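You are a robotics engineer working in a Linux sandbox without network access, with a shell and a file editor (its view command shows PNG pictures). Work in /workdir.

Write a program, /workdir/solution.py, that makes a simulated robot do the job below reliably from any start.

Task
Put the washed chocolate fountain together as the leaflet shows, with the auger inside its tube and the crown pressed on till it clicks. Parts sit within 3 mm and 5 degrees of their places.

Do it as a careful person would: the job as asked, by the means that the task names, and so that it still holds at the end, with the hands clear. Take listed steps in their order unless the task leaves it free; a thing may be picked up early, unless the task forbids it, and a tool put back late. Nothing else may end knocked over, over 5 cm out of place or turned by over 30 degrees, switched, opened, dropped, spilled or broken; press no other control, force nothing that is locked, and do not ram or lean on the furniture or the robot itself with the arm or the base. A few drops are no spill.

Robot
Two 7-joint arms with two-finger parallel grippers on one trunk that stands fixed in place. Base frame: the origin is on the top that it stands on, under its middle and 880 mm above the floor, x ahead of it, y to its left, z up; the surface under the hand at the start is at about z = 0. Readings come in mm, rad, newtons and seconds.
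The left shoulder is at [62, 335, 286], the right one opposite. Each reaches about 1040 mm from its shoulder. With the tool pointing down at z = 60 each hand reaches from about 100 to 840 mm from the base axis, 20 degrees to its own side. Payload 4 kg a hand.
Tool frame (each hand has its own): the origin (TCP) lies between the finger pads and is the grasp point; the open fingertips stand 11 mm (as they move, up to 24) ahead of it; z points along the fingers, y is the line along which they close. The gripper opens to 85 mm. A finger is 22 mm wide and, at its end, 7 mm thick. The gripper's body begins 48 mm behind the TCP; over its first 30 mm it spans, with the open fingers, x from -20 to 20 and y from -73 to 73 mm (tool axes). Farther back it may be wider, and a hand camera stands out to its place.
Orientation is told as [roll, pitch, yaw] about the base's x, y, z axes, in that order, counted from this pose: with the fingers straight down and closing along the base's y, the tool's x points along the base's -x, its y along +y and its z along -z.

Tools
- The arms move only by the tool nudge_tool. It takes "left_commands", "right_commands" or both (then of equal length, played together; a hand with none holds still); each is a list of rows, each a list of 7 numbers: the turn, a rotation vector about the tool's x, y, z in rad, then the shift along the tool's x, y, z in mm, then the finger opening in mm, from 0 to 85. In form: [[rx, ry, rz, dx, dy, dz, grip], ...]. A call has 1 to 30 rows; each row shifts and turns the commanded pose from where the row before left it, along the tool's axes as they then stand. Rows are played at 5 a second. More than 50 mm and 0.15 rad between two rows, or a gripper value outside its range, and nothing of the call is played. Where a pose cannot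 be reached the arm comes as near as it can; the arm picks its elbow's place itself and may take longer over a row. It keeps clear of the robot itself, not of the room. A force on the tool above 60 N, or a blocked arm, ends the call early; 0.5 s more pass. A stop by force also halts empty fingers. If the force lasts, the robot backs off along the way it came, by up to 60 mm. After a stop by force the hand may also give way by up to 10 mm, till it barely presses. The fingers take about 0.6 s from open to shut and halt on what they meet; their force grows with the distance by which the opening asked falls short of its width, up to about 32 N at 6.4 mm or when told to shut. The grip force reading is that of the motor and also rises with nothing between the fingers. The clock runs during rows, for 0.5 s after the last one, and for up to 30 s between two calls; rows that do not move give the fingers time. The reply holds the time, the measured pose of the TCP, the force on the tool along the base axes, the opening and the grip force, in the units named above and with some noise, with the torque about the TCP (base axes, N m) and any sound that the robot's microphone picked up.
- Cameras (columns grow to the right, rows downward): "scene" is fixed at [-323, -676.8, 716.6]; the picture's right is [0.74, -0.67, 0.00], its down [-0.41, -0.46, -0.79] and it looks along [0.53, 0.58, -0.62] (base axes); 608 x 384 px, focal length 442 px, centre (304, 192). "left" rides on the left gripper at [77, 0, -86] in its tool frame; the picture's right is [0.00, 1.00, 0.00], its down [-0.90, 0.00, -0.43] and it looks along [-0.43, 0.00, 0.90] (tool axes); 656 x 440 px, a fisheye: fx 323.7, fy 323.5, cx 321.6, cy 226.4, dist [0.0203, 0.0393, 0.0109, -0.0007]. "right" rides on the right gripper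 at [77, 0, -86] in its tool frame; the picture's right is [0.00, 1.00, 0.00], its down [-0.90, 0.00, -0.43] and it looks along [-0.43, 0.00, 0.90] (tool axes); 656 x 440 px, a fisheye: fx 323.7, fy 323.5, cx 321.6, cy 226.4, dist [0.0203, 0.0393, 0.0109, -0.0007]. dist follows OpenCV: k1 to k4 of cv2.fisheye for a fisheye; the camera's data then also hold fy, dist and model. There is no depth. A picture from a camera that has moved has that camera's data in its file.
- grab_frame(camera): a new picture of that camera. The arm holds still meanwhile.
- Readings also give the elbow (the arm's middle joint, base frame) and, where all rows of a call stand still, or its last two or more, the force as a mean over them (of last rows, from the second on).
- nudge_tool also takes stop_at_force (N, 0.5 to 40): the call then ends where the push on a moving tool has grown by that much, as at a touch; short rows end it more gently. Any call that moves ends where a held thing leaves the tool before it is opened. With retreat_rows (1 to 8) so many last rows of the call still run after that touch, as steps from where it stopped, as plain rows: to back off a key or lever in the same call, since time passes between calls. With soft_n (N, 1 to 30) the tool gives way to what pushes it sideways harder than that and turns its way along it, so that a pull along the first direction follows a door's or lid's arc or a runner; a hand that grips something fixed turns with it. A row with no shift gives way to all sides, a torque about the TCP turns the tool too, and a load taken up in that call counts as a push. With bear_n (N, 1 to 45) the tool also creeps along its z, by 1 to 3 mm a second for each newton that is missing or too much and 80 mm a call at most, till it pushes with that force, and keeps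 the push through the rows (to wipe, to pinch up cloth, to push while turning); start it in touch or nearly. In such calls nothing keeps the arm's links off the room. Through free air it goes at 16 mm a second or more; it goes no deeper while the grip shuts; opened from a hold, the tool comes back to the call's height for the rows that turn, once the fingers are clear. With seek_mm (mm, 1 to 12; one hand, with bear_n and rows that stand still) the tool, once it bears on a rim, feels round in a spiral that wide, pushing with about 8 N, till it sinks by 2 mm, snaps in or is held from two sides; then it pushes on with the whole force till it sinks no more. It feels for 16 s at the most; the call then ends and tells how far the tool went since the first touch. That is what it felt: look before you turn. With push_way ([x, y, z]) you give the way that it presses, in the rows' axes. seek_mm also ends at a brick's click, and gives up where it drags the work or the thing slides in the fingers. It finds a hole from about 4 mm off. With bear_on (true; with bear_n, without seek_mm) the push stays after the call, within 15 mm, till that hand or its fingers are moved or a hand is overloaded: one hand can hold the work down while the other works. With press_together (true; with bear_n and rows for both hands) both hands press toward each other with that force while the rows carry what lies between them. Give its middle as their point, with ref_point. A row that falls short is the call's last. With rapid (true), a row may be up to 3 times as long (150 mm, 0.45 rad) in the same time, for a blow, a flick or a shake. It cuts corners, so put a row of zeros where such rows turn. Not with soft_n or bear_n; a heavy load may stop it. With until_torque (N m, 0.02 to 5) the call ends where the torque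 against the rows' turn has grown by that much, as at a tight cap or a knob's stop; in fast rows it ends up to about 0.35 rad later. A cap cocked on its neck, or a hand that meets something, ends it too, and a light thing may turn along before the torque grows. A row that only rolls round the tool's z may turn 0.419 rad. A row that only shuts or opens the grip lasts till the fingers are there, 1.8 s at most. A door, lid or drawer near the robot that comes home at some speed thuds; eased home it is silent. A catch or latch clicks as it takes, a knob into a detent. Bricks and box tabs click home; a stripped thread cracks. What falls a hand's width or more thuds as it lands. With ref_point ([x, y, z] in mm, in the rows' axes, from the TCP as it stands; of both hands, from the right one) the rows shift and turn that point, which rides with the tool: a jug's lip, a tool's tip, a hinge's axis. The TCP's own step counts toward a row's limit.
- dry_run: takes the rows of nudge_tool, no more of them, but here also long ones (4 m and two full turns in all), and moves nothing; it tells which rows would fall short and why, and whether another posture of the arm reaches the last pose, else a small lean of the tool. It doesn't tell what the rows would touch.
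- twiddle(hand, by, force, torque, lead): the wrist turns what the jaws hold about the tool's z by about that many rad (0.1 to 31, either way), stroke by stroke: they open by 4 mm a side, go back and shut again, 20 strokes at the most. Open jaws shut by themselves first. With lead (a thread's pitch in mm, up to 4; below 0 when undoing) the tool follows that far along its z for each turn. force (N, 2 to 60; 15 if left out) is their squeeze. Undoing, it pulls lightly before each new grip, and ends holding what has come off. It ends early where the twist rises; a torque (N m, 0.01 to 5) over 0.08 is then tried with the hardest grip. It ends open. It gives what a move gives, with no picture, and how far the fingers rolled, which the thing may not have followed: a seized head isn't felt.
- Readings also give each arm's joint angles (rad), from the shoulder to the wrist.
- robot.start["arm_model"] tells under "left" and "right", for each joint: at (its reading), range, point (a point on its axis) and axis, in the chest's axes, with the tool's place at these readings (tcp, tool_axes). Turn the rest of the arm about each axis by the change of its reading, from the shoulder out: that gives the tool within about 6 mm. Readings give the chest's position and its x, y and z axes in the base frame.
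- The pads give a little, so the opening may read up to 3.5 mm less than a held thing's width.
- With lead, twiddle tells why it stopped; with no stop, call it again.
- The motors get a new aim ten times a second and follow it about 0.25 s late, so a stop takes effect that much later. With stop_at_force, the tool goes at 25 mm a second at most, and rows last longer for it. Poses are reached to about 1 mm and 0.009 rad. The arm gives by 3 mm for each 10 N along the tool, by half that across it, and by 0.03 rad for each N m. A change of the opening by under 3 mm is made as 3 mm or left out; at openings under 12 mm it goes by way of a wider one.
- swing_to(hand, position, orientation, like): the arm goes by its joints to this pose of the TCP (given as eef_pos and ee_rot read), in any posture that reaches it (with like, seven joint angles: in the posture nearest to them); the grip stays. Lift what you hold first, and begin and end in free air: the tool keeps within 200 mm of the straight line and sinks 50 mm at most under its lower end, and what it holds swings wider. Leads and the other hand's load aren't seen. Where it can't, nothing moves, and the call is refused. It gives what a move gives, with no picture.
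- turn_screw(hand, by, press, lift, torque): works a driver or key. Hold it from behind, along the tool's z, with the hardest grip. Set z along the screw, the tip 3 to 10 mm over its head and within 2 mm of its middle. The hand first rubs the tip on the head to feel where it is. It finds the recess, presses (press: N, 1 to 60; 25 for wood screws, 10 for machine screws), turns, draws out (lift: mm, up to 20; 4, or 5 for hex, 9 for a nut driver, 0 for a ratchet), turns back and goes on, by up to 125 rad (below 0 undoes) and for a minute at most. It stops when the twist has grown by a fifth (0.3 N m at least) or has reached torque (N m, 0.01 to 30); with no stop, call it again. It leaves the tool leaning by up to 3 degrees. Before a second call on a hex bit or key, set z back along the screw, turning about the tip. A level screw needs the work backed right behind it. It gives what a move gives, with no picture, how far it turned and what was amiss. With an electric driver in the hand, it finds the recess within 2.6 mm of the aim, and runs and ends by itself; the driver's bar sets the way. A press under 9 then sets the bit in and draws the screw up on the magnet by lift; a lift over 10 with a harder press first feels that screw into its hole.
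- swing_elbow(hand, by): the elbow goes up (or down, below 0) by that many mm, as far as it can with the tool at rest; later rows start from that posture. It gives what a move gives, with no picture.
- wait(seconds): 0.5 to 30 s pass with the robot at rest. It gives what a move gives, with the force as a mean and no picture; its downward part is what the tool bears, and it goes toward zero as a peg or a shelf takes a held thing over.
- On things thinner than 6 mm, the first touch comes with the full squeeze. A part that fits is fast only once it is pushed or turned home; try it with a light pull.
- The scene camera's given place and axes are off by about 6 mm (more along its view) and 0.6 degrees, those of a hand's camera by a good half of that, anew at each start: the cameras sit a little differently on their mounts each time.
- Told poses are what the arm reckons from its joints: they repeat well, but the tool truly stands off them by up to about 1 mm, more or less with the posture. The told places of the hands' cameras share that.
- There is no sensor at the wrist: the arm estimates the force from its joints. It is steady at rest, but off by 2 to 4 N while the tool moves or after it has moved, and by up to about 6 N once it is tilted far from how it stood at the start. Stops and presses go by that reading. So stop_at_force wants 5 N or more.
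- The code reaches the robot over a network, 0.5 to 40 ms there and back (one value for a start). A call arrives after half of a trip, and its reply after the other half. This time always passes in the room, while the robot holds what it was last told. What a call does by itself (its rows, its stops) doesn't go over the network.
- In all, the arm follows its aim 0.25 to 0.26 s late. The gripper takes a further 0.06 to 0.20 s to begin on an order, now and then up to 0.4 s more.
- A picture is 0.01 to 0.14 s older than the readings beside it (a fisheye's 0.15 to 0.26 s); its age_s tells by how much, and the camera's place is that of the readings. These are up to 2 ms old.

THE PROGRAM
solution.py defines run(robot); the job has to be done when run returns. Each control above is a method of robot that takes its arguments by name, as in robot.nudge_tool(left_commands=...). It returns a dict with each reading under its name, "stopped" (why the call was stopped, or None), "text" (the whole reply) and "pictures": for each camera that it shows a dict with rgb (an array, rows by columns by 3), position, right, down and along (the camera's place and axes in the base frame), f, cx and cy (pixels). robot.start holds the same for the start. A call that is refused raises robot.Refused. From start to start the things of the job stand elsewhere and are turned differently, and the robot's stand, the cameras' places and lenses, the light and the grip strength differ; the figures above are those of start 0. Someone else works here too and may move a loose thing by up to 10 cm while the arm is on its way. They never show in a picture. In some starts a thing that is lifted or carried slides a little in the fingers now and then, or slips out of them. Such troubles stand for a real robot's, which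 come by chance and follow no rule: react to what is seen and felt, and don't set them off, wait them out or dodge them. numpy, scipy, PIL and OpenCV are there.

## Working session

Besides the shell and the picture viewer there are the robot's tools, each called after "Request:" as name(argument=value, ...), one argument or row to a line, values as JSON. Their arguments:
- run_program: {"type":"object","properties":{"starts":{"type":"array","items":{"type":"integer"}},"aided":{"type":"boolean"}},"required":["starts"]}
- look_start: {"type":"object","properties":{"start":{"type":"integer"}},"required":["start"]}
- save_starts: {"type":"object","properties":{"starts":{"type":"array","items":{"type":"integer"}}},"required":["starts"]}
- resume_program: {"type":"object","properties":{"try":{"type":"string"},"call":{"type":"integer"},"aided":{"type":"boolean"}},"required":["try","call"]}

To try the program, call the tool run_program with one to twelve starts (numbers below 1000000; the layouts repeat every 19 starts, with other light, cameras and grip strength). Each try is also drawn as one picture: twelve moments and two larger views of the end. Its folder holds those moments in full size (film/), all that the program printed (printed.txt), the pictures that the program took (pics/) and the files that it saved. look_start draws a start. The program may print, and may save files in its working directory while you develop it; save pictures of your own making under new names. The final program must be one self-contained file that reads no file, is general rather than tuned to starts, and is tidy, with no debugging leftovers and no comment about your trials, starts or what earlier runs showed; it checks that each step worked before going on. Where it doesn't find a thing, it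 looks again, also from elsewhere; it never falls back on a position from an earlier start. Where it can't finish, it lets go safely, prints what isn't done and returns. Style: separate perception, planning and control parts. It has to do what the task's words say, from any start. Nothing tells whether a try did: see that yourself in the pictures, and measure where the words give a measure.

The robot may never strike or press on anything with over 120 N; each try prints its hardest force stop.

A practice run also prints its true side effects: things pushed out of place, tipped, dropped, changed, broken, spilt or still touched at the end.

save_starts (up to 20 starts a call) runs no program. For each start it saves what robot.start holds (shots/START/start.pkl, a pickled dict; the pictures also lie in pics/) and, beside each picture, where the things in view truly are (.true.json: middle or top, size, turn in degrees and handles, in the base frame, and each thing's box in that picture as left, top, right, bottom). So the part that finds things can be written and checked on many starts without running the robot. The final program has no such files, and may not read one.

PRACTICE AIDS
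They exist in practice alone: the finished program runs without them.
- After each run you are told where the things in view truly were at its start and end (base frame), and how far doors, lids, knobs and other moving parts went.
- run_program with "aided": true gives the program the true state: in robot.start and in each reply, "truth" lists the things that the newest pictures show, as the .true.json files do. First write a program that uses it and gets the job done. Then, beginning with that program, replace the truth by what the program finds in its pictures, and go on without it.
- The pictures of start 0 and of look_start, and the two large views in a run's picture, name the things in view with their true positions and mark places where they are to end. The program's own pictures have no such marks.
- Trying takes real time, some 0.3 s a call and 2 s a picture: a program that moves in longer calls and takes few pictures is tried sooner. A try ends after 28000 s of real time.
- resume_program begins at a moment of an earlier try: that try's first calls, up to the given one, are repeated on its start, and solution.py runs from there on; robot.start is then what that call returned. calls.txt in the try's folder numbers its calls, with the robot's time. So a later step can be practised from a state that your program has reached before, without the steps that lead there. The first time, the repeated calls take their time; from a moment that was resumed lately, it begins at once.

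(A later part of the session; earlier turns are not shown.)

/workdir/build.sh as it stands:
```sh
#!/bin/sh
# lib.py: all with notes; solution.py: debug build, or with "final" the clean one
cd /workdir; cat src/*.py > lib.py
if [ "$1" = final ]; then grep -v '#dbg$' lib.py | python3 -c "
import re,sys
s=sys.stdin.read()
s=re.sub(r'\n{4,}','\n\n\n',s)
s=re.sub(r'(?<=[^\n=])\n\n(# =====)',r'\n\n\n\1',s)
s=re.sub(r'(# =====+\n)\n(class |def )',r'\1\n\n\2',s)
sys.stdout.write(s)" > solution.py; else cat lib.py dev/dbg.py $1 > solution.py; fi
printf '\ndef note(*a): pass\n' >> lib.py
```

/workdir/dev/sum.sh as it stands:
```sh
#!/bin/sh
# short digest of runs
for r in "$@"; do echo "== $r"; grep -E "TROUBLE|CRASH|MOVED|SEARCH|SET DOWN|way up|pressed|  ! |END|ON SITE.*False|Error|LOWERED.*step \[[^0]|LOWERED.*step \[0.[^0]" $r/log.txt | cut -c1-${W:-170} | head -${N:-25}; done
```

View /workdir/runs/032_start92/film.png

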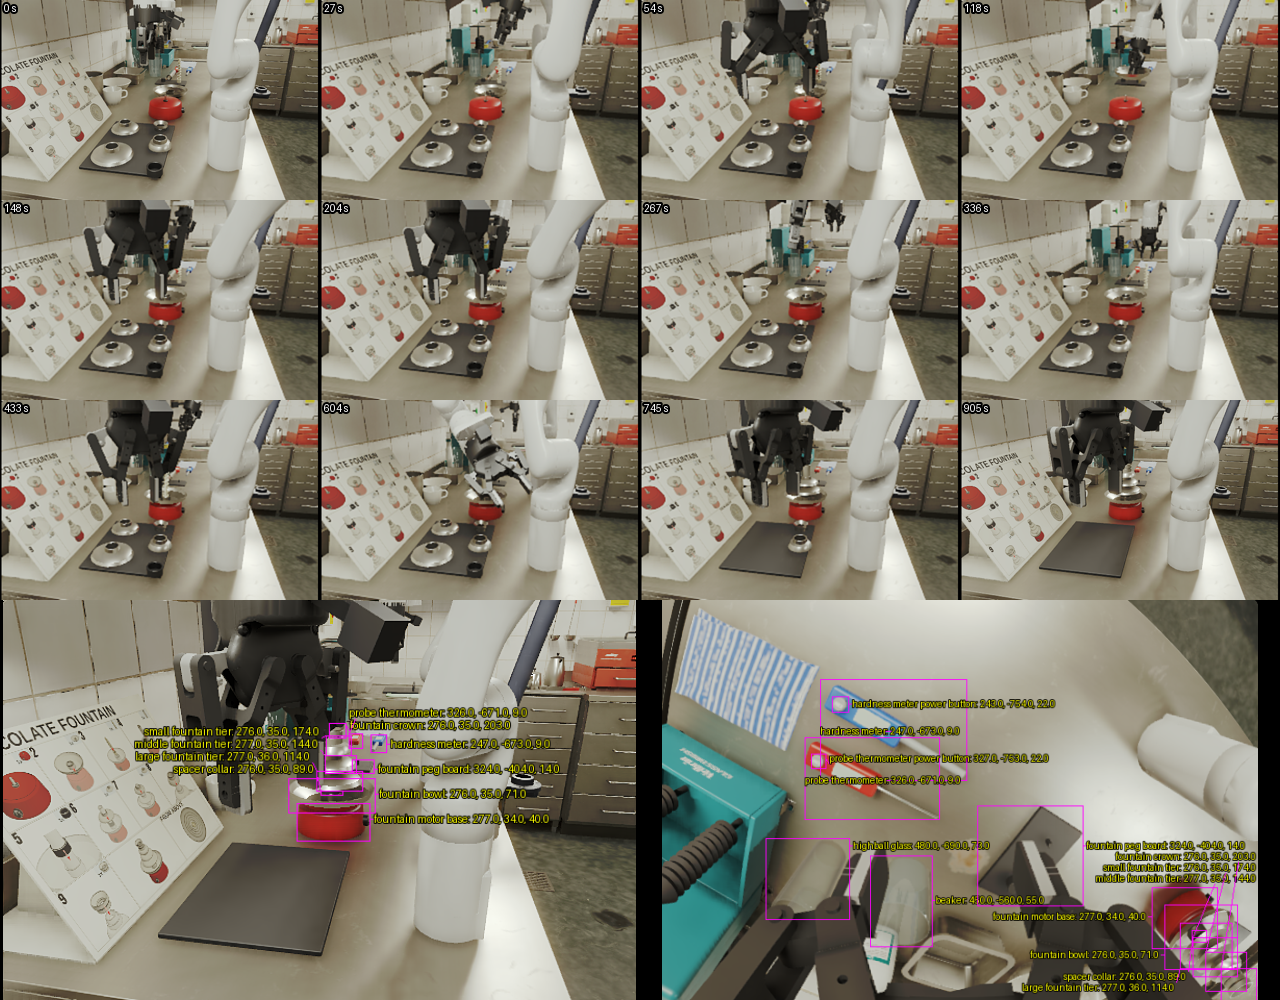

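```bash
cd /workdir && ls runs/032_start92 && head -5 runs/032_start92/calls.txt && grep -c . runs/032_start92/calls.txt && cat runs/032_start92/printed.txt
```

```text
calls.txt
film
film.png
pics
printed.txt
solution.py
1 0.7 s nudge_tool
2 1.9 s nudge_tool
3 4.2 s nudge_tool
4 7.7 s nudge_tool
5 10.2 s nudge_tool
481
Trouble: the auger slipped out of the right hand
Trouble: the auger slipped out of the left hand
Trouble: the fingers did not close on the tube alone
Trouble: the crown slipped out of the left hand
The fountain is put together.
```

```bash
cd /workdir && ./build.sh
```

```text
(no output)
```

Request:
run_program(
  starts=[95,99,102,103,106,107,111,112],
  aided=true,
)

```text
start 95: the program ran to its end; ended at 516 s after 305 calls; force stops 0; side effects: none; picture: runs/033_start95/film.png
truly, at the start (base frame, mm): fountain motor base middle [290.0, 26.0, 40.0], turned -8.0 degrees; fountain bowl middle [300.0, -199.0, 16.0], turned -119.0 degrees; fountain auger middle [324.0, -397.0, 76.0], turned -84.0 degrees; fountain tube middle [202.0, -474.0, 16.0], turned -66.0 degrees; spacer collar middle [264.0, 431.0, 18.0], turned -95.0 degrees; large fountain tier middle [397.0, 379.0, 23.0], turned -90.0 degrees; middle fountain tier middle [397.0, 191.0, 23.0], turned 177.0 degrees; small fountain tier middle [249.0, 311.0, 23.0], turned 143.0 degrees; fountain crown middle [289.0, 200.0, 20.0], turned -90.0 degrees; fountain peg board middle [368.0, -392.0, 14.0], turned -84.0 degrees; beaker middle [450.0, -560.0, 55.0], turned -90.0 degrees; fountain tier board middle [355.0, 305.0, 4.0], turned -90.0 degrees; small shallow steel pan middle [560.0, -400.0, 33.0], turned -90.0 degrees; spray bottle middle [620.0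, -560.0, 135.0], turned 110.0 degrees; highball glass middle [480.0, -690.0, 73.0], turned -90.0 degrees; chocolate fountain leaflet middle [580.0, 300.0, 133.0], turned -90.0 degrees
truly, at the end (base frame, mm): fountain motor base middle [290.0, 26.0, 40.0], turned -8.0 degrees; fountain bowl middle [289.0, 27.0, 71.0], turned -32.0 degrees; fountain auger middle [289.0, 26.0, 127.0], turned -30.0 degrees; fountain tube middle [289.0, 27.0, 130.0], turned -150.0 degrees; spacer collar middle [289.0, 28.0, 89.0], turned -152.0 degrees; large fountain tier middle [290.0, 27.0, 114.0], turned -166.0 degrees; middle fountain tier middle [289.0, 27.0, 144.0], turned 151.0 degrees; small fountain tier middle [290.0, 27.0, 174.0], turned 67.0 degrees; fountain crown middle [289.0, 27.0, 203.0], turned -127.0 degrees; hardness meter middle [247.0, -673.0, 9.0], turned -93.0 degrees; hardness meter power button middle [243.0, -754.0, 22.0], slid to -0.0 (shut 0.0, open 4.0); probe thermometer middle [327.0, -673.0, 9.0], turned -86.0 degrees; probe thermometer power button middle [332.0, -754.0, 22.0], slid to -0.0 (shut 0.0, open 4.0); beaker middle [450.0, -560.0, 55.0], turned -90.0 degrees; highball glass middle [480.0, -690.0, 73.0], turned -90.0 degrees; fountain peg board middle [368.0, -392.0, 14.0], turned -84.0 degrees
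truly, parts that move: hardness meter power button slides from 0 (shut) to 4 (open) mm: -0 at the start, -0 to -0 on the way, -0 at the end; probe thermometer power button slides from 0 (shut) to 4 (open) mm: -0 at the start, -0 to -0 on the way, -0 at the end; spray bottle trigger turns from 0 (shut) to 20 (open) degrees: -0 at the start, -0 to -0 on the way, -0 at the end; fork drawer slides from 0 (shut) to 368 (open) mm: 0 at the start, 0 to 0 on the way, 0 at the end; spoon drawer slides from 0 (shut) to 368 (open) mm: 0 at the start, 0 to 0 on the way, 0 at the end
The fountain is put together.

start 99: the program ran to its end; ended at 524 s after 313 calls; force stops 0; side effects: none; picture: runs/033_start99/film.png
truly, at the start (base frame, mm): fountain motor base middle [294.0, 76.0, 40.0], turned 170.0 degrees; fountain bowl middle [205.0, -153.0, 16.0], turned 40.0 degrees; fountain auger middle [247.0, -350.0, 76.0], turned -107.0 degrees; fountain tube middle [276.0, -518.0, 16.0], turned 161.0 degrees; spacer collar middle [228.0, 490.0, 17.0], turned -107.0 degrees; large fountain tier middle [337.0, 415.0, 23.0], turned -90.0 degrees; middle fountain tier middle [329.0, 293.0, 23.0], turned -4.0 degrees; small fountain tier middle [180.0, 343.0, 22.0], turned -124.0 degrees; fountain crown middle [193.0, 226.0, 20.0], turned -164.0 degrees; beaker middle [400.0, -510.0, 55.0], turned -90.0 degrees; highball glass middle [430.0, -640.0, 73.0], turned -90.0 degrees; probe thermometer middle [284.0, -624.0, 9.0], turned -94.0 degrees; probe thermometer power button middle [278.0, -705.0, 22.0], slid to -0.0 (shut 0.0, open 4.0); hardness meter middle [202.0, -625.0, 9.0], turned -89.0 degrees; hardness meter power button middle [203.0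, -707.0, 22.0], slid to -0.0 (shut 0.0, open 4.0); fountain peg board middle [290.0, -363.0, 14.0], turned -107.0 degrees
truly, at the end (base frame, mm): fountain motor base middle [294.0, 76.0, 40.0], turned 170.0 degrees; fountain bowl middle [294.0, 77.0, 71.0], turned -112.0 degrees; fountain auger middle [294.0, 76.0, 127.0], turned 21.0 degrees; fountain tube middle [295.0, 77.0, 130.0], turned 155.0 degrees; large fountain tier middle [295.0, 77.0, 114.0], turned -152.0 degrees; middle fountain tier middle [294.0, 77.0, 144.0], turned -61.0 degrees; small fountain tier middle [296.0, 77.0, 174.0], turned 128.0 degrees; fountain crown middle [295.0, 77.0, 203.0], turned 164.0 degrees; hardness meter power button middle [203.0, -707.0, 22.0], slid to -0.0 (shut 0.0, open 4.0); hardness meter middle [202.0, -625.0, 9.0], turned -89.0 degrees; probe thermometer power button middle [277.0, -705.0, 22.0], slid to -0.0 (shut 0.0, open 4.0); probe thermometer middle [284.0, -624.0, 9.0], turned -95.0 degrees; highball glass middle [430.0, -640.0, 73.0], turned -90.0 degrees; beaker middle [400.0, -510.0, 55.0], turned -90.0 degrees; fountain peg board middle [290.0, -363.0, 14.0], turned -107.0 degrees; wiping cloth middle [231.0, -871.0, 1.0], its own corners [[166.0, -756.0, 1.0], [162.0, -976.0, 2.0], [174.0, -982.0, 3.0], [170.0, -762.0, 3.0]], 53% lying open
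truly, parts that move: probe thermometer power button slides from 0 (shut) to 4 (open) mm: -0 at the start, -0 to -0 on the way, -0 at the end; hardness meter power button slides from 0 (shut) to 4 (open) mm: -0 at the start, -0 to -0 on the way, -0 at the end; spray bottle trigger turns from 0 (shut) to 20 (open) degrees: -0 at the start, -0 to -0 on the way, -0 at the end; spoon drawer slides from 0 (shut) to 368 (open) mm: 0 at the start, 0 to 0 on the way, 0 at the end; fork drawer slides from 0 (shut) to 368 (open) mm: 0 at the start, 0 to 0 on the way, 0 at the end
The fountain is put together.

start 102: the program ran to its end; ended at 590 s after 327 calls; force stops 0; side effects: none; picture: runs/033_start102/film.png
truly, at the start (base frame, mm): fountain motor base middle [291.0, 51.0, 40.0], turned 22.0 degrees; fountain bowl middle [227.0, -175.0, 16.0], turned -173.0 degrees; fountain auger middle [274.0, -371.0, 76.0], turned -92.0 degrees; fountain tube middle [307.0, -512.0, 17.0], turned 0.0 degrees; spacer collar middle [196.0, 486.0, 18.0], turned -97.0 degrees; large fountain tier middle [353.0, 411.0, 23.0], turned -5.0 degrees; middle fountain tier middle [329.0, 269.0, 23.0], turned -97.0 degrees; small fountain tier middle [220.0, 368.0, 23.0], turned -97.0 degrees; fountain crown middle [185.0, 268.0, 20.0], turned -26.0 degrees; beaker middle [400.0, -510.0, 55.0], turned -90.0 degrees; highball glass middle [430.0, -640.0, 73.0], turned -90.0 degrees; probe thermometer middle [273.0, -623.0, 9.0], turned -81.0 degrees; probe thermometer power button middle [285.0, -703.0, 22.0], slid to -0.0 (shut 0.0, open 4.0); hardness meter middle [197.0, -623.0, 9.0], turned -93.0 degrees; hardness meter power button middle [193.0,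 -704.0, 22.0], slid to -0.0 (shut 0.0, open 4.0); fountain peg board middle [319.0, -372.0, 14.0], turned -92.0 degrees
truly, at the end (base frame, mm): fountain motor base middle [291.0, 51.0, 40.0], turned 22.0 degrees; fountain bowl middle [291.0, 50.0, 71.0], turned -73.0 degrees; fountain auger middle [291.0, 51.0, 127.0], turned 34.0 degrees; fountain tube middle [290.0, 51.0, 130.0], turned 10.0 degrees; large fountain tier middle [291.0, 51.0, 114.0], turned -88.0 degrees; middle fountain tier middle [290.0, 51.0, 144.0], turned -166.0 degrees; small fountain tier middle [291.0, 51.0, 174.0], turned -179.0 degrees; fountain crown middle [290.0, 51.0, 203.0], turned -153.0 degrees; hardness meter power button middle [193.0, -704.0, 22.0], slid to -0.0 (shut 0.0, open 4.0); hardness meter middle [197.0, -623.0, 9.0], turned -93.0 degrees; probe thermometer power button middle [285.0, -703.0, 22.0], slid to -0.0 (shut 0.0, open 4.0); probe thermometer middle [273.0, -623.0, 9.0], turned -81.0 degrees; highball glass middle [430.0, -640.0, 73.0], turned -90.0 degrees; beaker middle [400.0, -510.0, 55.0], turned -90.0 degrees; fountain tier board middle [285.0, 360.0, 4.0], turned -97.0 degrees; fountain peg board middle [319.0, -372.0, 14.0], turned -92.0 degrees
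truly, parts that move: probe thermometer power button slides from 0 (shut) to 4 (open) mm: -0 at the start, -0 to -0 on the way, -0 at the end; hardness meter power button slides from 0 (shut) to 4 (open) mm: -0 at the start, -0 to -0 on the way, -0 at the end; spray bottle trigger turns from 0 (shut) to 20 (open) degrees: -0 at the start, -0 to -0 on the way, -0 at the end; spoon drawer slides from 0 (shut) to 368 (open) mm: 0 at the start, 0 to 0 on the way, 0 at the end; fork drawer slides from 0 (shut) to 368 (open) mm: 0 at the start, 0 to 0 on the way, 0 at the end
Trouble: the middle tier slipped out of the left hand
The fountain is put together.

start 103: the program ran to its end; ended at 664 s after 370 calls; force stops 0; side effects: none; picture: runs/033_start103/film.png
truly, at the start (base frame, mm): fountain motor base middle [292.0, 107.0, 40.0], turned -87.0 degrees; fountain bowl middle [346.0, -95.0, 16.0], turned 0.0 degrees; fountain auger middle [243.0, -353.0, 76.0], turned -61.0 degrees; fountain tube middle [366.0, -436.0, 16.0], turned 25.0 degrees; spacer collar middle [275.0, 450.0, 18.0], turned -147.0 degrees; large fountain tier middle [391.0, 518.0, 22.0], turned -77.0 degrees; middle fountain tier middle [391.0, 281.0, 23.0], turned -90.0 degrees; small fountain tier middle [271.0, 366.0, 23.0], turned -90.0 degrees; fountain crown middle [271.0, 261.0, 20.0], turned -90.0 degrees; beaker middle [457.0, -478.0, 55.0], turned -63.0 degrees; highball glass middle [480.0, -590.0, 73.0], turned -90.0 degrees; fountain peg board middle [282.0, -331.0, 14.0], turned -61.0 degrees; spray bottle trigger middle [633.0, -494.0, 225.0], turned to -0.0 degrees (shut 0.0, open 20.0); probe thermometer middle [327.0, -573.0, 9.0], turned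 -86.0 degrees; spray bottle middle [620.0, -460.0, 135.0], turned 110.0 degrees; hardness meter middle [247.0, -573.0, 9.0], turned -93.0 degrees
truly, at the end (base frame, mm): fountain motor base middle [292.0, 107.0, 40.0], turned -87.0 degrees; fountain bowl middle [292.0, 108.0, 71.0], turned 44.0 degrees; fountain auger middle [292.0, 107.0, 127.0], turned 67.0 degrees; fountain tube middle [291.0, 108.0, 130.0], turned 147.0 degrees; spacer collar middle [291.0, 109.0, 89.0], turned 170.0 degrees; large fountain tier middle [291.0, 108.0, 114.0], turned -15.0 degrees; middle fountain tier middle [291.0, 108.0, 144.0], turned -110.0 degrees; small fountain tier middle [292.0, 108.0, 174.0], turned -141.0 degrees; fountain crown middle [291.0, 108.0, 203.0], turned -115.0 degrees; hardness meter power button middle [243.0, -654.0, 22.0], slid to -0.0 (shut 0.0, open 4.0); hardness meter middle [247.0, -573.0, 9.0], turned -93.0 degrees; probe thermometer power button middle [332.0, -654.0, 22.0], slid to -0.0 (shut 0.0, open 4.0); probe thermometer middle [327.0, -573.0, 9.0], turned -86.0 degrees; highball glass middle [480.0, -590.0, 73.0], turned -90.0 degrees; wiping cloth middle [281.0, -821.0, 1.0], its own corners [[216.0, -706.0, 1.0], [212.0, -926.0, 2.0], [224.0, -932.0, 3.0], [220.0, -712.0, 3.0]], 53% lying open; beaker middle [457.0, -478.0, 55.0], turned -63.0 degrees
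truly, parts that move: spray bottle trigger turns from 0 (shut) to 20 (open) degrees: -0 at the start, -0 to -0 on the way, -0 at the end; hardness meter power button slides from 0 (shut) to 4 (open) mm: -0 at the start, -0 to -0 on the way, -0 at the end; probe thermometer power button slides from 0 (shut) to 4 (open) mm: -0 at the start, -0 to -0 on the way, -0 at the end; fork drawer slides from 0 (shut) to 368 (open) mm: 0 at the start, 0 to 0 on the way, 0 at the end; spoon drawer slides from 0 (shut) to 368 (open) mm: 0 at the start, 0 to 0 on the way, 0 at the end
Trouble: the tube is not where it was
The fountain is put together.

start 106: the program ran to its end; ended at 663 s after 366 calls; force stops 0; side effects: none; picture: runs/033_start106/film.png
truly, at the start (base frame, mm): fountain motor base middle [289.0, 15.0, 40.0], turned -95.0 degrees; fountain bowl middle [278.0, -168.0, 16.0], turned 86.0 degrees; fountain auger middle [302.0, -410.0, 76.0], turned -76.0 degrees; fountain tube middle [363.0, -534.0, 16.0], turned 12.0 degrees; spacer collar middle [225.0, 380.0, 17.0], turned -4.0 degrees; large fountain tier middle [382.0, 374.0, 23.0], turned -88.0 degrees; middle fountain tier middle [372.0, 186.0, 23.0], turned 179.0 degrees; small fountain tier middle [278.0, 295.0, 23.0], turned -88.0 degrees; fountain crown middle [243.0, 186.0, 20.0], turned -34.0 degrees; fountain peg board middle [345.0, -399.0, 14.0], turned -76.0 degrees; beaker middle [450.0, -560.0, 55.0], turned -90.0 degrees; fountain tier board middle [343.0, 297.0, 4.0], turned -88.0 degrees; chocolate fountain leaflet middle [574.0, 285.0, 133.0], turned -90.0 degrees; small shallow steel pan middle [560.0, -400.0, 33.0], turned -90.0 degrees; spray bottle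 middle [620.0, -560.0, 135.0], turned 110.0 degrees; highball glass middle [480.0, -690.0, 73.0], turned -90.0 degrees
truly, at the end (base frame, mm): fountain motor base middle [289.0, 15.0, 40.0], turned -95.0 degrees; fountain bowl middle [289.0, 16.0, 71.0], turned 166.0 degrees; fountain auger middle [289.0, 15.0, 127.0], turned -73.0 degrees; fountain tube middle [289.0, 16.0, 130.0], turned 123.0 degrees; spacer collar middle [289.0, 16.0, 89.0], turned -83.0 degrees; large fountain tier middle [289.0, 16.0, 114.0], turned -97.0 degrees; middle fountain tier middle [289.0, 16.0, 144.0], turned 143.0 degrees; small fountain tier middle [289.0, 15.0, 174.0], turned -142.0 degrees; fountain crown middle [289.0, 16.0, 203.0], turned -120.0 degrees; hardness meter middle [247.0, -673.0, 9.0], turned -93.0 degrees; hardness meter power button middle [243.0, -754.0, 22.0], slid to -0.0 (shut 0.0, open 4.0); probe thermometer middle [327.0, -673.0, 9.0], turned -86.0 degrees; probe thermometer power button middle [332.0, -754.0, 22.0], slid to -0.0 (shut 0.0, open 4.0); beaker middle [450.0, -560.0, 55.0], turned -90.0 degrees; highball glass middle [480.0, -690.0, 73.0], turned -90.0 degrees; fountain peg board middle [345.0, -399.0, 14.0], turned -76.0 degrees
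truly, parts that move: hardness meter power button slides from 0 (shut) to 4 (open) mm: -0 at the start, -0 to -0 on the way, -0 at the end; probe thermometer power button slides from 0 (shut) to 4 (open) mm: -0 at the start, -0 to -0 on the way, -0 at the end; spray bottle trigger turns from 0 (shut) to 20 (open) degrees: -0 at the start, -0 to -0 on the way, -0 at the end; fork drawer slides from 0 (shut) to 368 (open) mm: 0 at the start, 0 to 0 on the way, 0 at the end; spoon drawer slides from 0 (shut) to 368 (open) mm: 0 at the start, 0 to 0 on the way, 0 at the end
Trouble: the large tier is not where it was
The fountain is put together.

start 107: the program ran to its end; ended at 487 s after 287 calls; force stops 0; side effects: none; picture: runs/033_start107/film.png
truly, at the start (base frame, mm): fountain motor base middle [285.0, 17.0, 40.0], turned 97.0 degrees; fountain bowl middle [267.0, -180.0, 16.0], turned 77.0 degrees; fountain auger middle [273.0, -385.0, 76.0], turned -83.0 degrees; fountain tube middle [250.0, -229.0, 39.0], turned 18.0 degrees; spacer collar middle [258.0, 418.0, 18.0], turned -94.0 degrees; large fountain tier middle [388.0, 394.0, 23.0], turned -7.0 degrees; middle fountain tier middle [373.0, 214.0, 23.0], turned -94.0 degrees; small fountain tier middle [260.0, 307.0, 23.0], turned -94.0 degrees; fountain crown middle [261.0, 181.0, 20.0], turned 10.0 degrees; beaker middle [450.0, -560.0, 55.0], turned -90.0 degrees; fountain peg board middle [318.0, -380.0, 14.0], turned -83.0 degrees; small shallow steel pan middle [560.0, -400.0, 33.0], turned -90.0 degrees; spray bottle middle [620.0, -560.0, 135.0], turned 110.0 degrees; highball glass middle [480.0, -690.0, 73.0], turned -90.0 degrees; fountain tier board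 middle [325.0, 302.0, 4.0], turned -94.0 degrees; chocolate fountain leaflet middle [580.0, 287.0, 133.0], turned -89.0 degrees
truly, at the end (base frame, mm): fountain motor base middle [285.0, 17.0, 40.0], turned 97.0 degrees; fountain bowl middle [285.0, 18.0, 71.0], turned 153.0 degrees; fountain auger middle [285.0, 18.0, 127.0], turned -122.0 degrees; fountain tube middle [286.0, 18.0, 130.0], turned -40.0 degrees; spacer collar middle [286.0, 18.0, 89.0], turned -175.0 degrees; large fountain tier middle [286.0, 18.0, 114.0], turned -83.0 degrees; middle fountain tier middle [286.0, 18.0, 144.0], turned -123.0 degrees; small fountain tier middle [286.0, 18.0, 174.0], turned -177.0 degrees; fountain crown middle [286.0, 18.0, 203.0], turned -73.0 degrees; hardness meter middle [247.0, -673.0, 9.0], turned -93.0 degrees; hardness meter power button middle [243.0, -754.0, 22.0], slid to -0.0 (shut 0.0, open 4.0); probe thermometer middle [327.0, -673.0, 9.0], turned -86.0 degrees; probe thermometer power button middle [332.0, -754.0, 22.0], slid to -0.0 (shut 0.0, open 4.0); beaker middle [450.0, -560.0, 55.0], turned -90.0 degrees; highball glass middle [480.0, -690.0, 73.0], turned -90.0 degrees; fountain peg board middle [318.0, -380.0, 14.0], turned -83.0 degrees
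truly, parts that move: hardness meter power button slides from 0 (shut) to 4 (open) mm: -0 at the start, -0 to -0 on the way, -0 at the end; probe thermometer power button slides from 0 (shut) to 4 (open) mm: -0 at the start, -0 to -0 on the way, -0 at the end; spray bottle trigger turns from 0 (shut) to 20 (open) degrees: -0 at the start, -0 to -0 on the way, -0 at the end; spoon drawer slides from 0 (shut) to 368 (open) mm: 0 at the start, 0 to 0 on the way, 0 at the end
The fountain is put together.

start 111: the program ran to its end; ended at 537 s after 314 calls; force stops 0; side effects: none; picture: runs/033_start111/film.png
truly, at the start (base frame, mm): fountain motor base middle [277.0, 34.0, 40.0], turned -94.0 degrees; fountain bowl middle [294.0, -193.0, 16.0], turned 128.0 degrees; fountain auger middle [279.0, -404.0, 76.0], turned -91.0 degrees; fountain tube middle [343.0, -539.0, 17.0], turned 178.0 degrees; spacer collar middle [233.0, 427.0, 18.0], turned 45.0 degrees; large fountain tier middle [370.0, 370.0, 23.0], turned -89.0 degrees; middle fountain tier middle [386.0, 210.0, 23.0], turned -89.0 degrees; small fountain tier middle [246.0, 299.0, 23.0], turned 102.0 degrees; fountain crown middle [266.0, 188.0, 20.0], turned -89.0 degrees; fountain peg board middle [324.0, -404.0, 14.0], turned -91.0 degrees; beaker middle [450.0, -560.0, 55.0], turned -90.0 degrees; small shallow steel pan middle [560.0, -400.0, 33.0], turned -90.0 degrees; spray bottle trigger middle [633.0, -594.0, 225.0], turned to -0.0 degrees (shut 0.0, open 20.0); spray bottle middle [620.0, -560.0, 135.0], turned 110.0 degrees; highball glass middle [480.0, -690.0, 73.0], turned -90.0 degrees; fountain tier board middle [329.0, 294.0, 4.0], turned -89.0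 degrees
truly, at the end (base frame, mm): fountain motor base middle [277.0, 34.0, 40.0], turned -94.0 degrees; fountain bowl middle [277.0, 35.0, 71.0], turned 179.0 degrees; fountain auger middle [277.0, 34.0, 127.0], turned -90.0 degrees; fountain tube middle [278.0, 35.0, 130.0], turned 165.0 degrees; spacer collar middle [278.0, 35.0, 89.0], turned -8.0 degrees; large fountain tier middle [277.0, 35.0, 114.0], turned -165.0 degrees; middle fountain tier middle [279.0, 35.0, 144.0], turned -165.0 degrees; small fountain tier middle [278.0, 34.0, 174.0], turned 30.0 degrees; fountain crown middle [278.0, 35.0, 203.0], turned -162.0 degrees; hardness meter middle [247.0, -673.0, 9.0], turned -93.0 degrees; hardness meter power button middle [243.0, -754.0, 22.0], slid to -0.0 (shut 0.0, open 4.0); probe thermometer middle [321.0, -673.0, 9.0], turned -91.0 degrees; probe thermometer power button middle [320.0, -754.0, 22.0], slid to -0.0 (shut 0.0, open 4.0); beaker middle [450.0, -560.0, 55.0], turned -90.0 degrees; highball glass middle [480.0, -690.0, 73.0], turned -90.0 degrees; fountain peg board middle [324.0, -405.0, 14.0], turned -91.0 degrees
truly, parts that move: spray bottle trigger turns from 0 (shut) to 20 (open) degrees: -0 at the start, -0 to -0 on the way, -0 at the end; hardness meter power button slides from 0 (shut) to 4 (open) mm: -0 at the start, -0 to -0 on the way, -0 at the end; probe thermometer power button slides from 0 (shut) to 4 (open) mm: -0 at the start, -0 to -0 on the way, -0 at the end; spoon drawer slides from 0 (shut) to 368 (open) mm: 0 at the start, 0 to 0 on the way, 0 at the end; fork drawer slides from 0 (shut) to 368 (open) mm: 0 at the start, 0 to 0 on the way, 0 at the end; test kit drawer slides from 0 (shut) to 368 (open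) mm: 0 at the start, 0 to 0 on the way, 0 at the end
Trouble: the fingers did not close on the tube alone
The fountain is put together.

start 112: the program ran to its end; ended at 562 s after 318 calls; force stops 0; side effects: none; picture: runs/033_start112/film.png
truly, at the start (base frame, mm): fountain motor base middle [335.0, 2.0, 40.0], turned -85.0 degrees; fountain bowl middle [266.0, -232.0, 16.0], turned -72.0 degrees; fountain auger middle [258.0, -405.0, 76.0], turned -102.0 degrees; fountain tube middle [298.0, -435.0, 79.0], turned -101.0 degrees; spacer collar middle [230.0, 410.0, 16.0], turned 140.0 degrees; large fountain tier middle [384.0, 354.0, 23.0], turned -100.0 degrees; middle fountain tier middle [369.0, 195.0, 23.0], turned -100.0 degrees; small fountain tier middle [262.0, 284.0, 23.0], turned -103.0 degrees; fountain crown middle [247.0, 196.0, 20.0], turned -100.0 degrees; beaker middle [450.0, -560.0, 55.0], turned -90.0 degrees; fountain peg board middle [302.0, -414.0, 14.0], turned -102.0 degrees; fountain tier board middle [329.0, 288.0, 4.0], turned -100.0 degrees; small shallow steel pan middle [560.0, -400.0, 33.0], turned -90.0 degrees; spray bottle trigger middle [633.0, -594.0, 225.0], turned to -0.0 degrees (shut 0.0, open 20.0); spray bottle middle [620.0, -560.0, 135.0], turned 110.0 degrees; highball glass middle [480.0, -690.0, 73.0], turned -90.0 degrees
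truly, at the end (base frame, mm): fountain motor base middle [335.0, 2.0, 40.0], turned -85.0 degrees; fountain bowl middle [336.0, 2.0, 71.0], turned -35.0 degrees; fountain auger middle [336.0, 2.0, 127.0], turned -31.0 degrees; fountain tube middle [336.0, 2.0, 130.0], turned -40.0 degrees; large fountain tier middle [336.0, 2.0, 114.0], turned 163.0 degrees; middle fountain tier middle [336.0, 2.0, 144.0], turned -158.0 degrees; small fountain tier middle [337.0, 2.0, 174.0], turned -172.0 degrees; fountain crown middle [336.0, 2.0, 203.0], turned 143.0 degrees; hardness meter middle [247.0, -673.0, 9.0], turned -93.0 degrees; hardness meter power button middle [243.0, -754.0, 22.0], slid to -0.0 (shut 0.0, open 4.0); probe thermometer middle [327.0, -673.0, 9.0], turned -86.0 degrees; probe thermometer power button middle [332.0, -754.0, 22.0], slid to -0.0 (shut 0.0, open 4.0); beaker middle [450.0, -560.0, 55.0], turned -90.0 degrees; fountain peg board middle [302.0, -414.0, 14.0], turned -102.0 degrees; highball glass middle [480.0, -690.0, 73.0], turned -90.0 degrees; spray bottle trigger middle [633.0, -594.0, 225.0], turned to -0.0 degrees (shut 0.0, open 20.0)
truly, parts that move: spray bottle trigger turns from 0 (shut) to 20 (open) degrees: -0 at the start, -0 to -0 on the way, -0 at the end; hardness meter power button slides from 0 (shut) to 4 (open) mm: -0 at the start, -0 to -0 on the way, -0 at the end; probe thermometer power button slides from 0 (shut) to 4 (open) mm: -0 at the start, -0 to -0 on the way, -0 at the end; spoon drawer slides from 0 (shut) to 368 (open) mm: 0 at the start, 0 to 0 on the way, 0 at the end; fork drawer slides from 0 (shut) to 368 (open) mm: 0 at the start, 0 to 0 on the way, 0 at the end
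Trouble: the spacer collar is not where it was
Trouble: the large tier slipped out of the left hand
The fountain is put together.
```

```bash
cd /workdir && ./build.sh final && cmp solution.py dev/solution_035.py && N=40 W=220 sh dev/sum.sh runs/033_start*
```

```text
== runs/033_start102
52 way up <tub 0.65 [306.5,-512.4,16.3] t90.0 err[-0.5,-0.4,-0.7] T90> [0.0,-1.0,-0.0]
228 SET DOWN <tub 0.00 [290.5,-224.8,71.0] t0.0 err[0.5,0.2,0.0]>
432   ! ['stopped in row 5 (left hand): the held thing left the tool; the commanded pose is now the measured one']
432 TROUBLE the middle tier slipped out of the left hand
435 SEARCH middle tier <mid 0.00 [328.1,268.3,121.7] t0.4 err[-1.9,-0.7,98.7]>
576   ! ['heard: snap']
578 pressed 14.00 [-3.1,-0.7,12.9] True
590 END wall 877.05
== runs/033_start103
63 way up <tub 0.61 [365.4,-436.1,16.3] t90.0 err[-0.6,-0.1,0.3] T90> [0.4,-0.9,-0.0]
263 SET DOWN <tub 0.00 [275.0,-180.3,16.3] t90.0 err[-0.0,-0.3,-0.7] T90>
298 TROUBLE the tube is not where it was
299 SEARCH tube <tub 0.00 [275.0,-180.3,16.3] t90.0 err[-3.0,0.7,-0.7] T90>
354 SET DOWN <tub 0.00 [321.0,-60.3,71.0] t0.0 err[-0.0,0.7,0.0]>
650   ! ['heard: snap']
652 pressed 14.00 [0.2,1.2,13.6] True
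664 END wall 974.35
== runs/033_start106
63 way up <tub 0.60 [362.4,-535.5,16.3] t90.0 err[-0.6,-1.5,0.3] T90> [0.2,-1.0,0.0]
236 SET DOWN <tub 0.00 [275.5,-210.4,16.3] t90.0 err[-0.5,1.6,-0.7] T90>
321 SET DOWN <tub 0.00 [290.0,-316.0,71.0] t0.0 err[0.0,2.0,0.0]>
433   MOVED large fountain tier [382.0, 374.0, 23.0] [386.0, 340.0, 23.0] T 0 1
433   MOVED large fountain tier [386.0, 340.0, 23.0] [389.0, 308.0, 23.0] T 1 0
433 TROUBLE the large tier is not where it was
435 SEARCH large tier <lar 0.69 [381.1,372.6,22.9] t0.0 err[-7.9,64.6,-0.1]>
650   ! ['heard: snap']
652 pressed 14.00 [-0.1,1.7,13.9] True
664 END wall 923.64
== runs/033_start107
57 way up <tub 0.63 [248.6,-230.1,40.2] t106.4 err[-1.4,-1.1,1.2] T106> [-0.4,0.9,-0.3]
135 SET DOWN <tub 0.00 [200.6,-479.8,71.0] t0.0 err[-0.4,-1.8,0.0]>
472   ! ['heard: snap']
474 pressed 14.00 [0.1,1.2,14.7] True
487 END wall 754.76
== runs/033_start111
54 way up <tub 0.58 [342.1,-541.2,16.4] t90.0 err[-0.9,-2.2,-0.6] T90> [-0.0,-1.0,-0.0]
208   MOVED probe thermometer power button [332.0, -754.0, 22.0] [320.0, -754.0, 22.0] T None None
210 TROUBLE the fingers did not close on the tube alone
212 SEARCH tube <tub 0.68 [340.8,-536.3,16.4] t90.0 err[-1.2,2.7,-0.6] T90>
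285 SET DOWN <tub 0.00 [290.5,-225.0,71.0] t0.0 err[-1.5,0.0,0.0]>
521   ! ['heard: snap']
522 pressed 14.00 [-1.3,2.5,14.6] True
537 END wall 888.03
== runs/033_start112
58 way up <tub 0.59 [298.8,-435.1,79.1] t0.1 err[0.8,-0.1,0.1]> [-0.0,0.0,1.0]
256   MOVED spacer collar [230.0, 410.0, 16.0] [191.0, 446.0, 10.0] T 17 0
256 TROUBLE the spacer collar is not where it was
258 SEARCH spacer collar <spa 0.70 [232.2,409.9,14.4] t15.6 err[41.2,-36.1,4.4]>
336 ON SITE <spa 0.63 [335.0,6.0,145.6] t0.4 err[-3.0,4.0,56.6]> [-1.6,2.6,56.8] False
336 SEARCH spacer collar <spa 0.65 [337.2,2.8,132.6] t0.2 err[-0.8,0.8,43.6]>
383   MOVED middle fountain tier [369.0, 195.0, 23.0] [366.0, 184.0, 23.0] T 0 0
383   ! ['stopped in row 5 (left hand): the held thing left the tool; the commanded pose is now the measured one']
383 TROUBLE the large tier slipped out of the left hand
386 SEARCH large tier <lar 0.48 [389.6,252.9,141.2] t5.0 err[-0.4,-42.1,118.2]>
549   ! ['heard: snap']
551 pressed 14.00 [-0.9,-1.6,13.3] True
562 END wall 892.38
== runs/033_start95
61 way up <tub 0.67 [202.1,-475.6,16.3] t90.0 err[0.1,-1.6,0.3] T90> [-0.9,-0.4,0.0]
237 SET DOWN <tub 0.00 [290.2,-209.3,71.0] t0.0 err[0.2,-2.3,0.0]>
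500   ! ['heard: snap']
502 pressed 14.00 [-1.8,1.2,15.2] True
516 END wall 753.53
== runs/033_start99
59 way up <tub 0.73 [276.7,-517.6,16.4] t90.0 err[0.7,0.4,0.4] T90> [-0.3,-0.9,-0.0]
140 LOWERED bowl step [0.8,0.0,0.0] foot [0.6,-0.9,0.5] lowest 0.00
254 SET DOWN <tub 0.00 [260.1,-194.6,71.0] t0.0 err[1.1,-0.6,0.0]>
510   ! ['heard: snap']
512 pressed 14.00 [-0.9,-0.4,13.8] True
524 END wall 874.85
```

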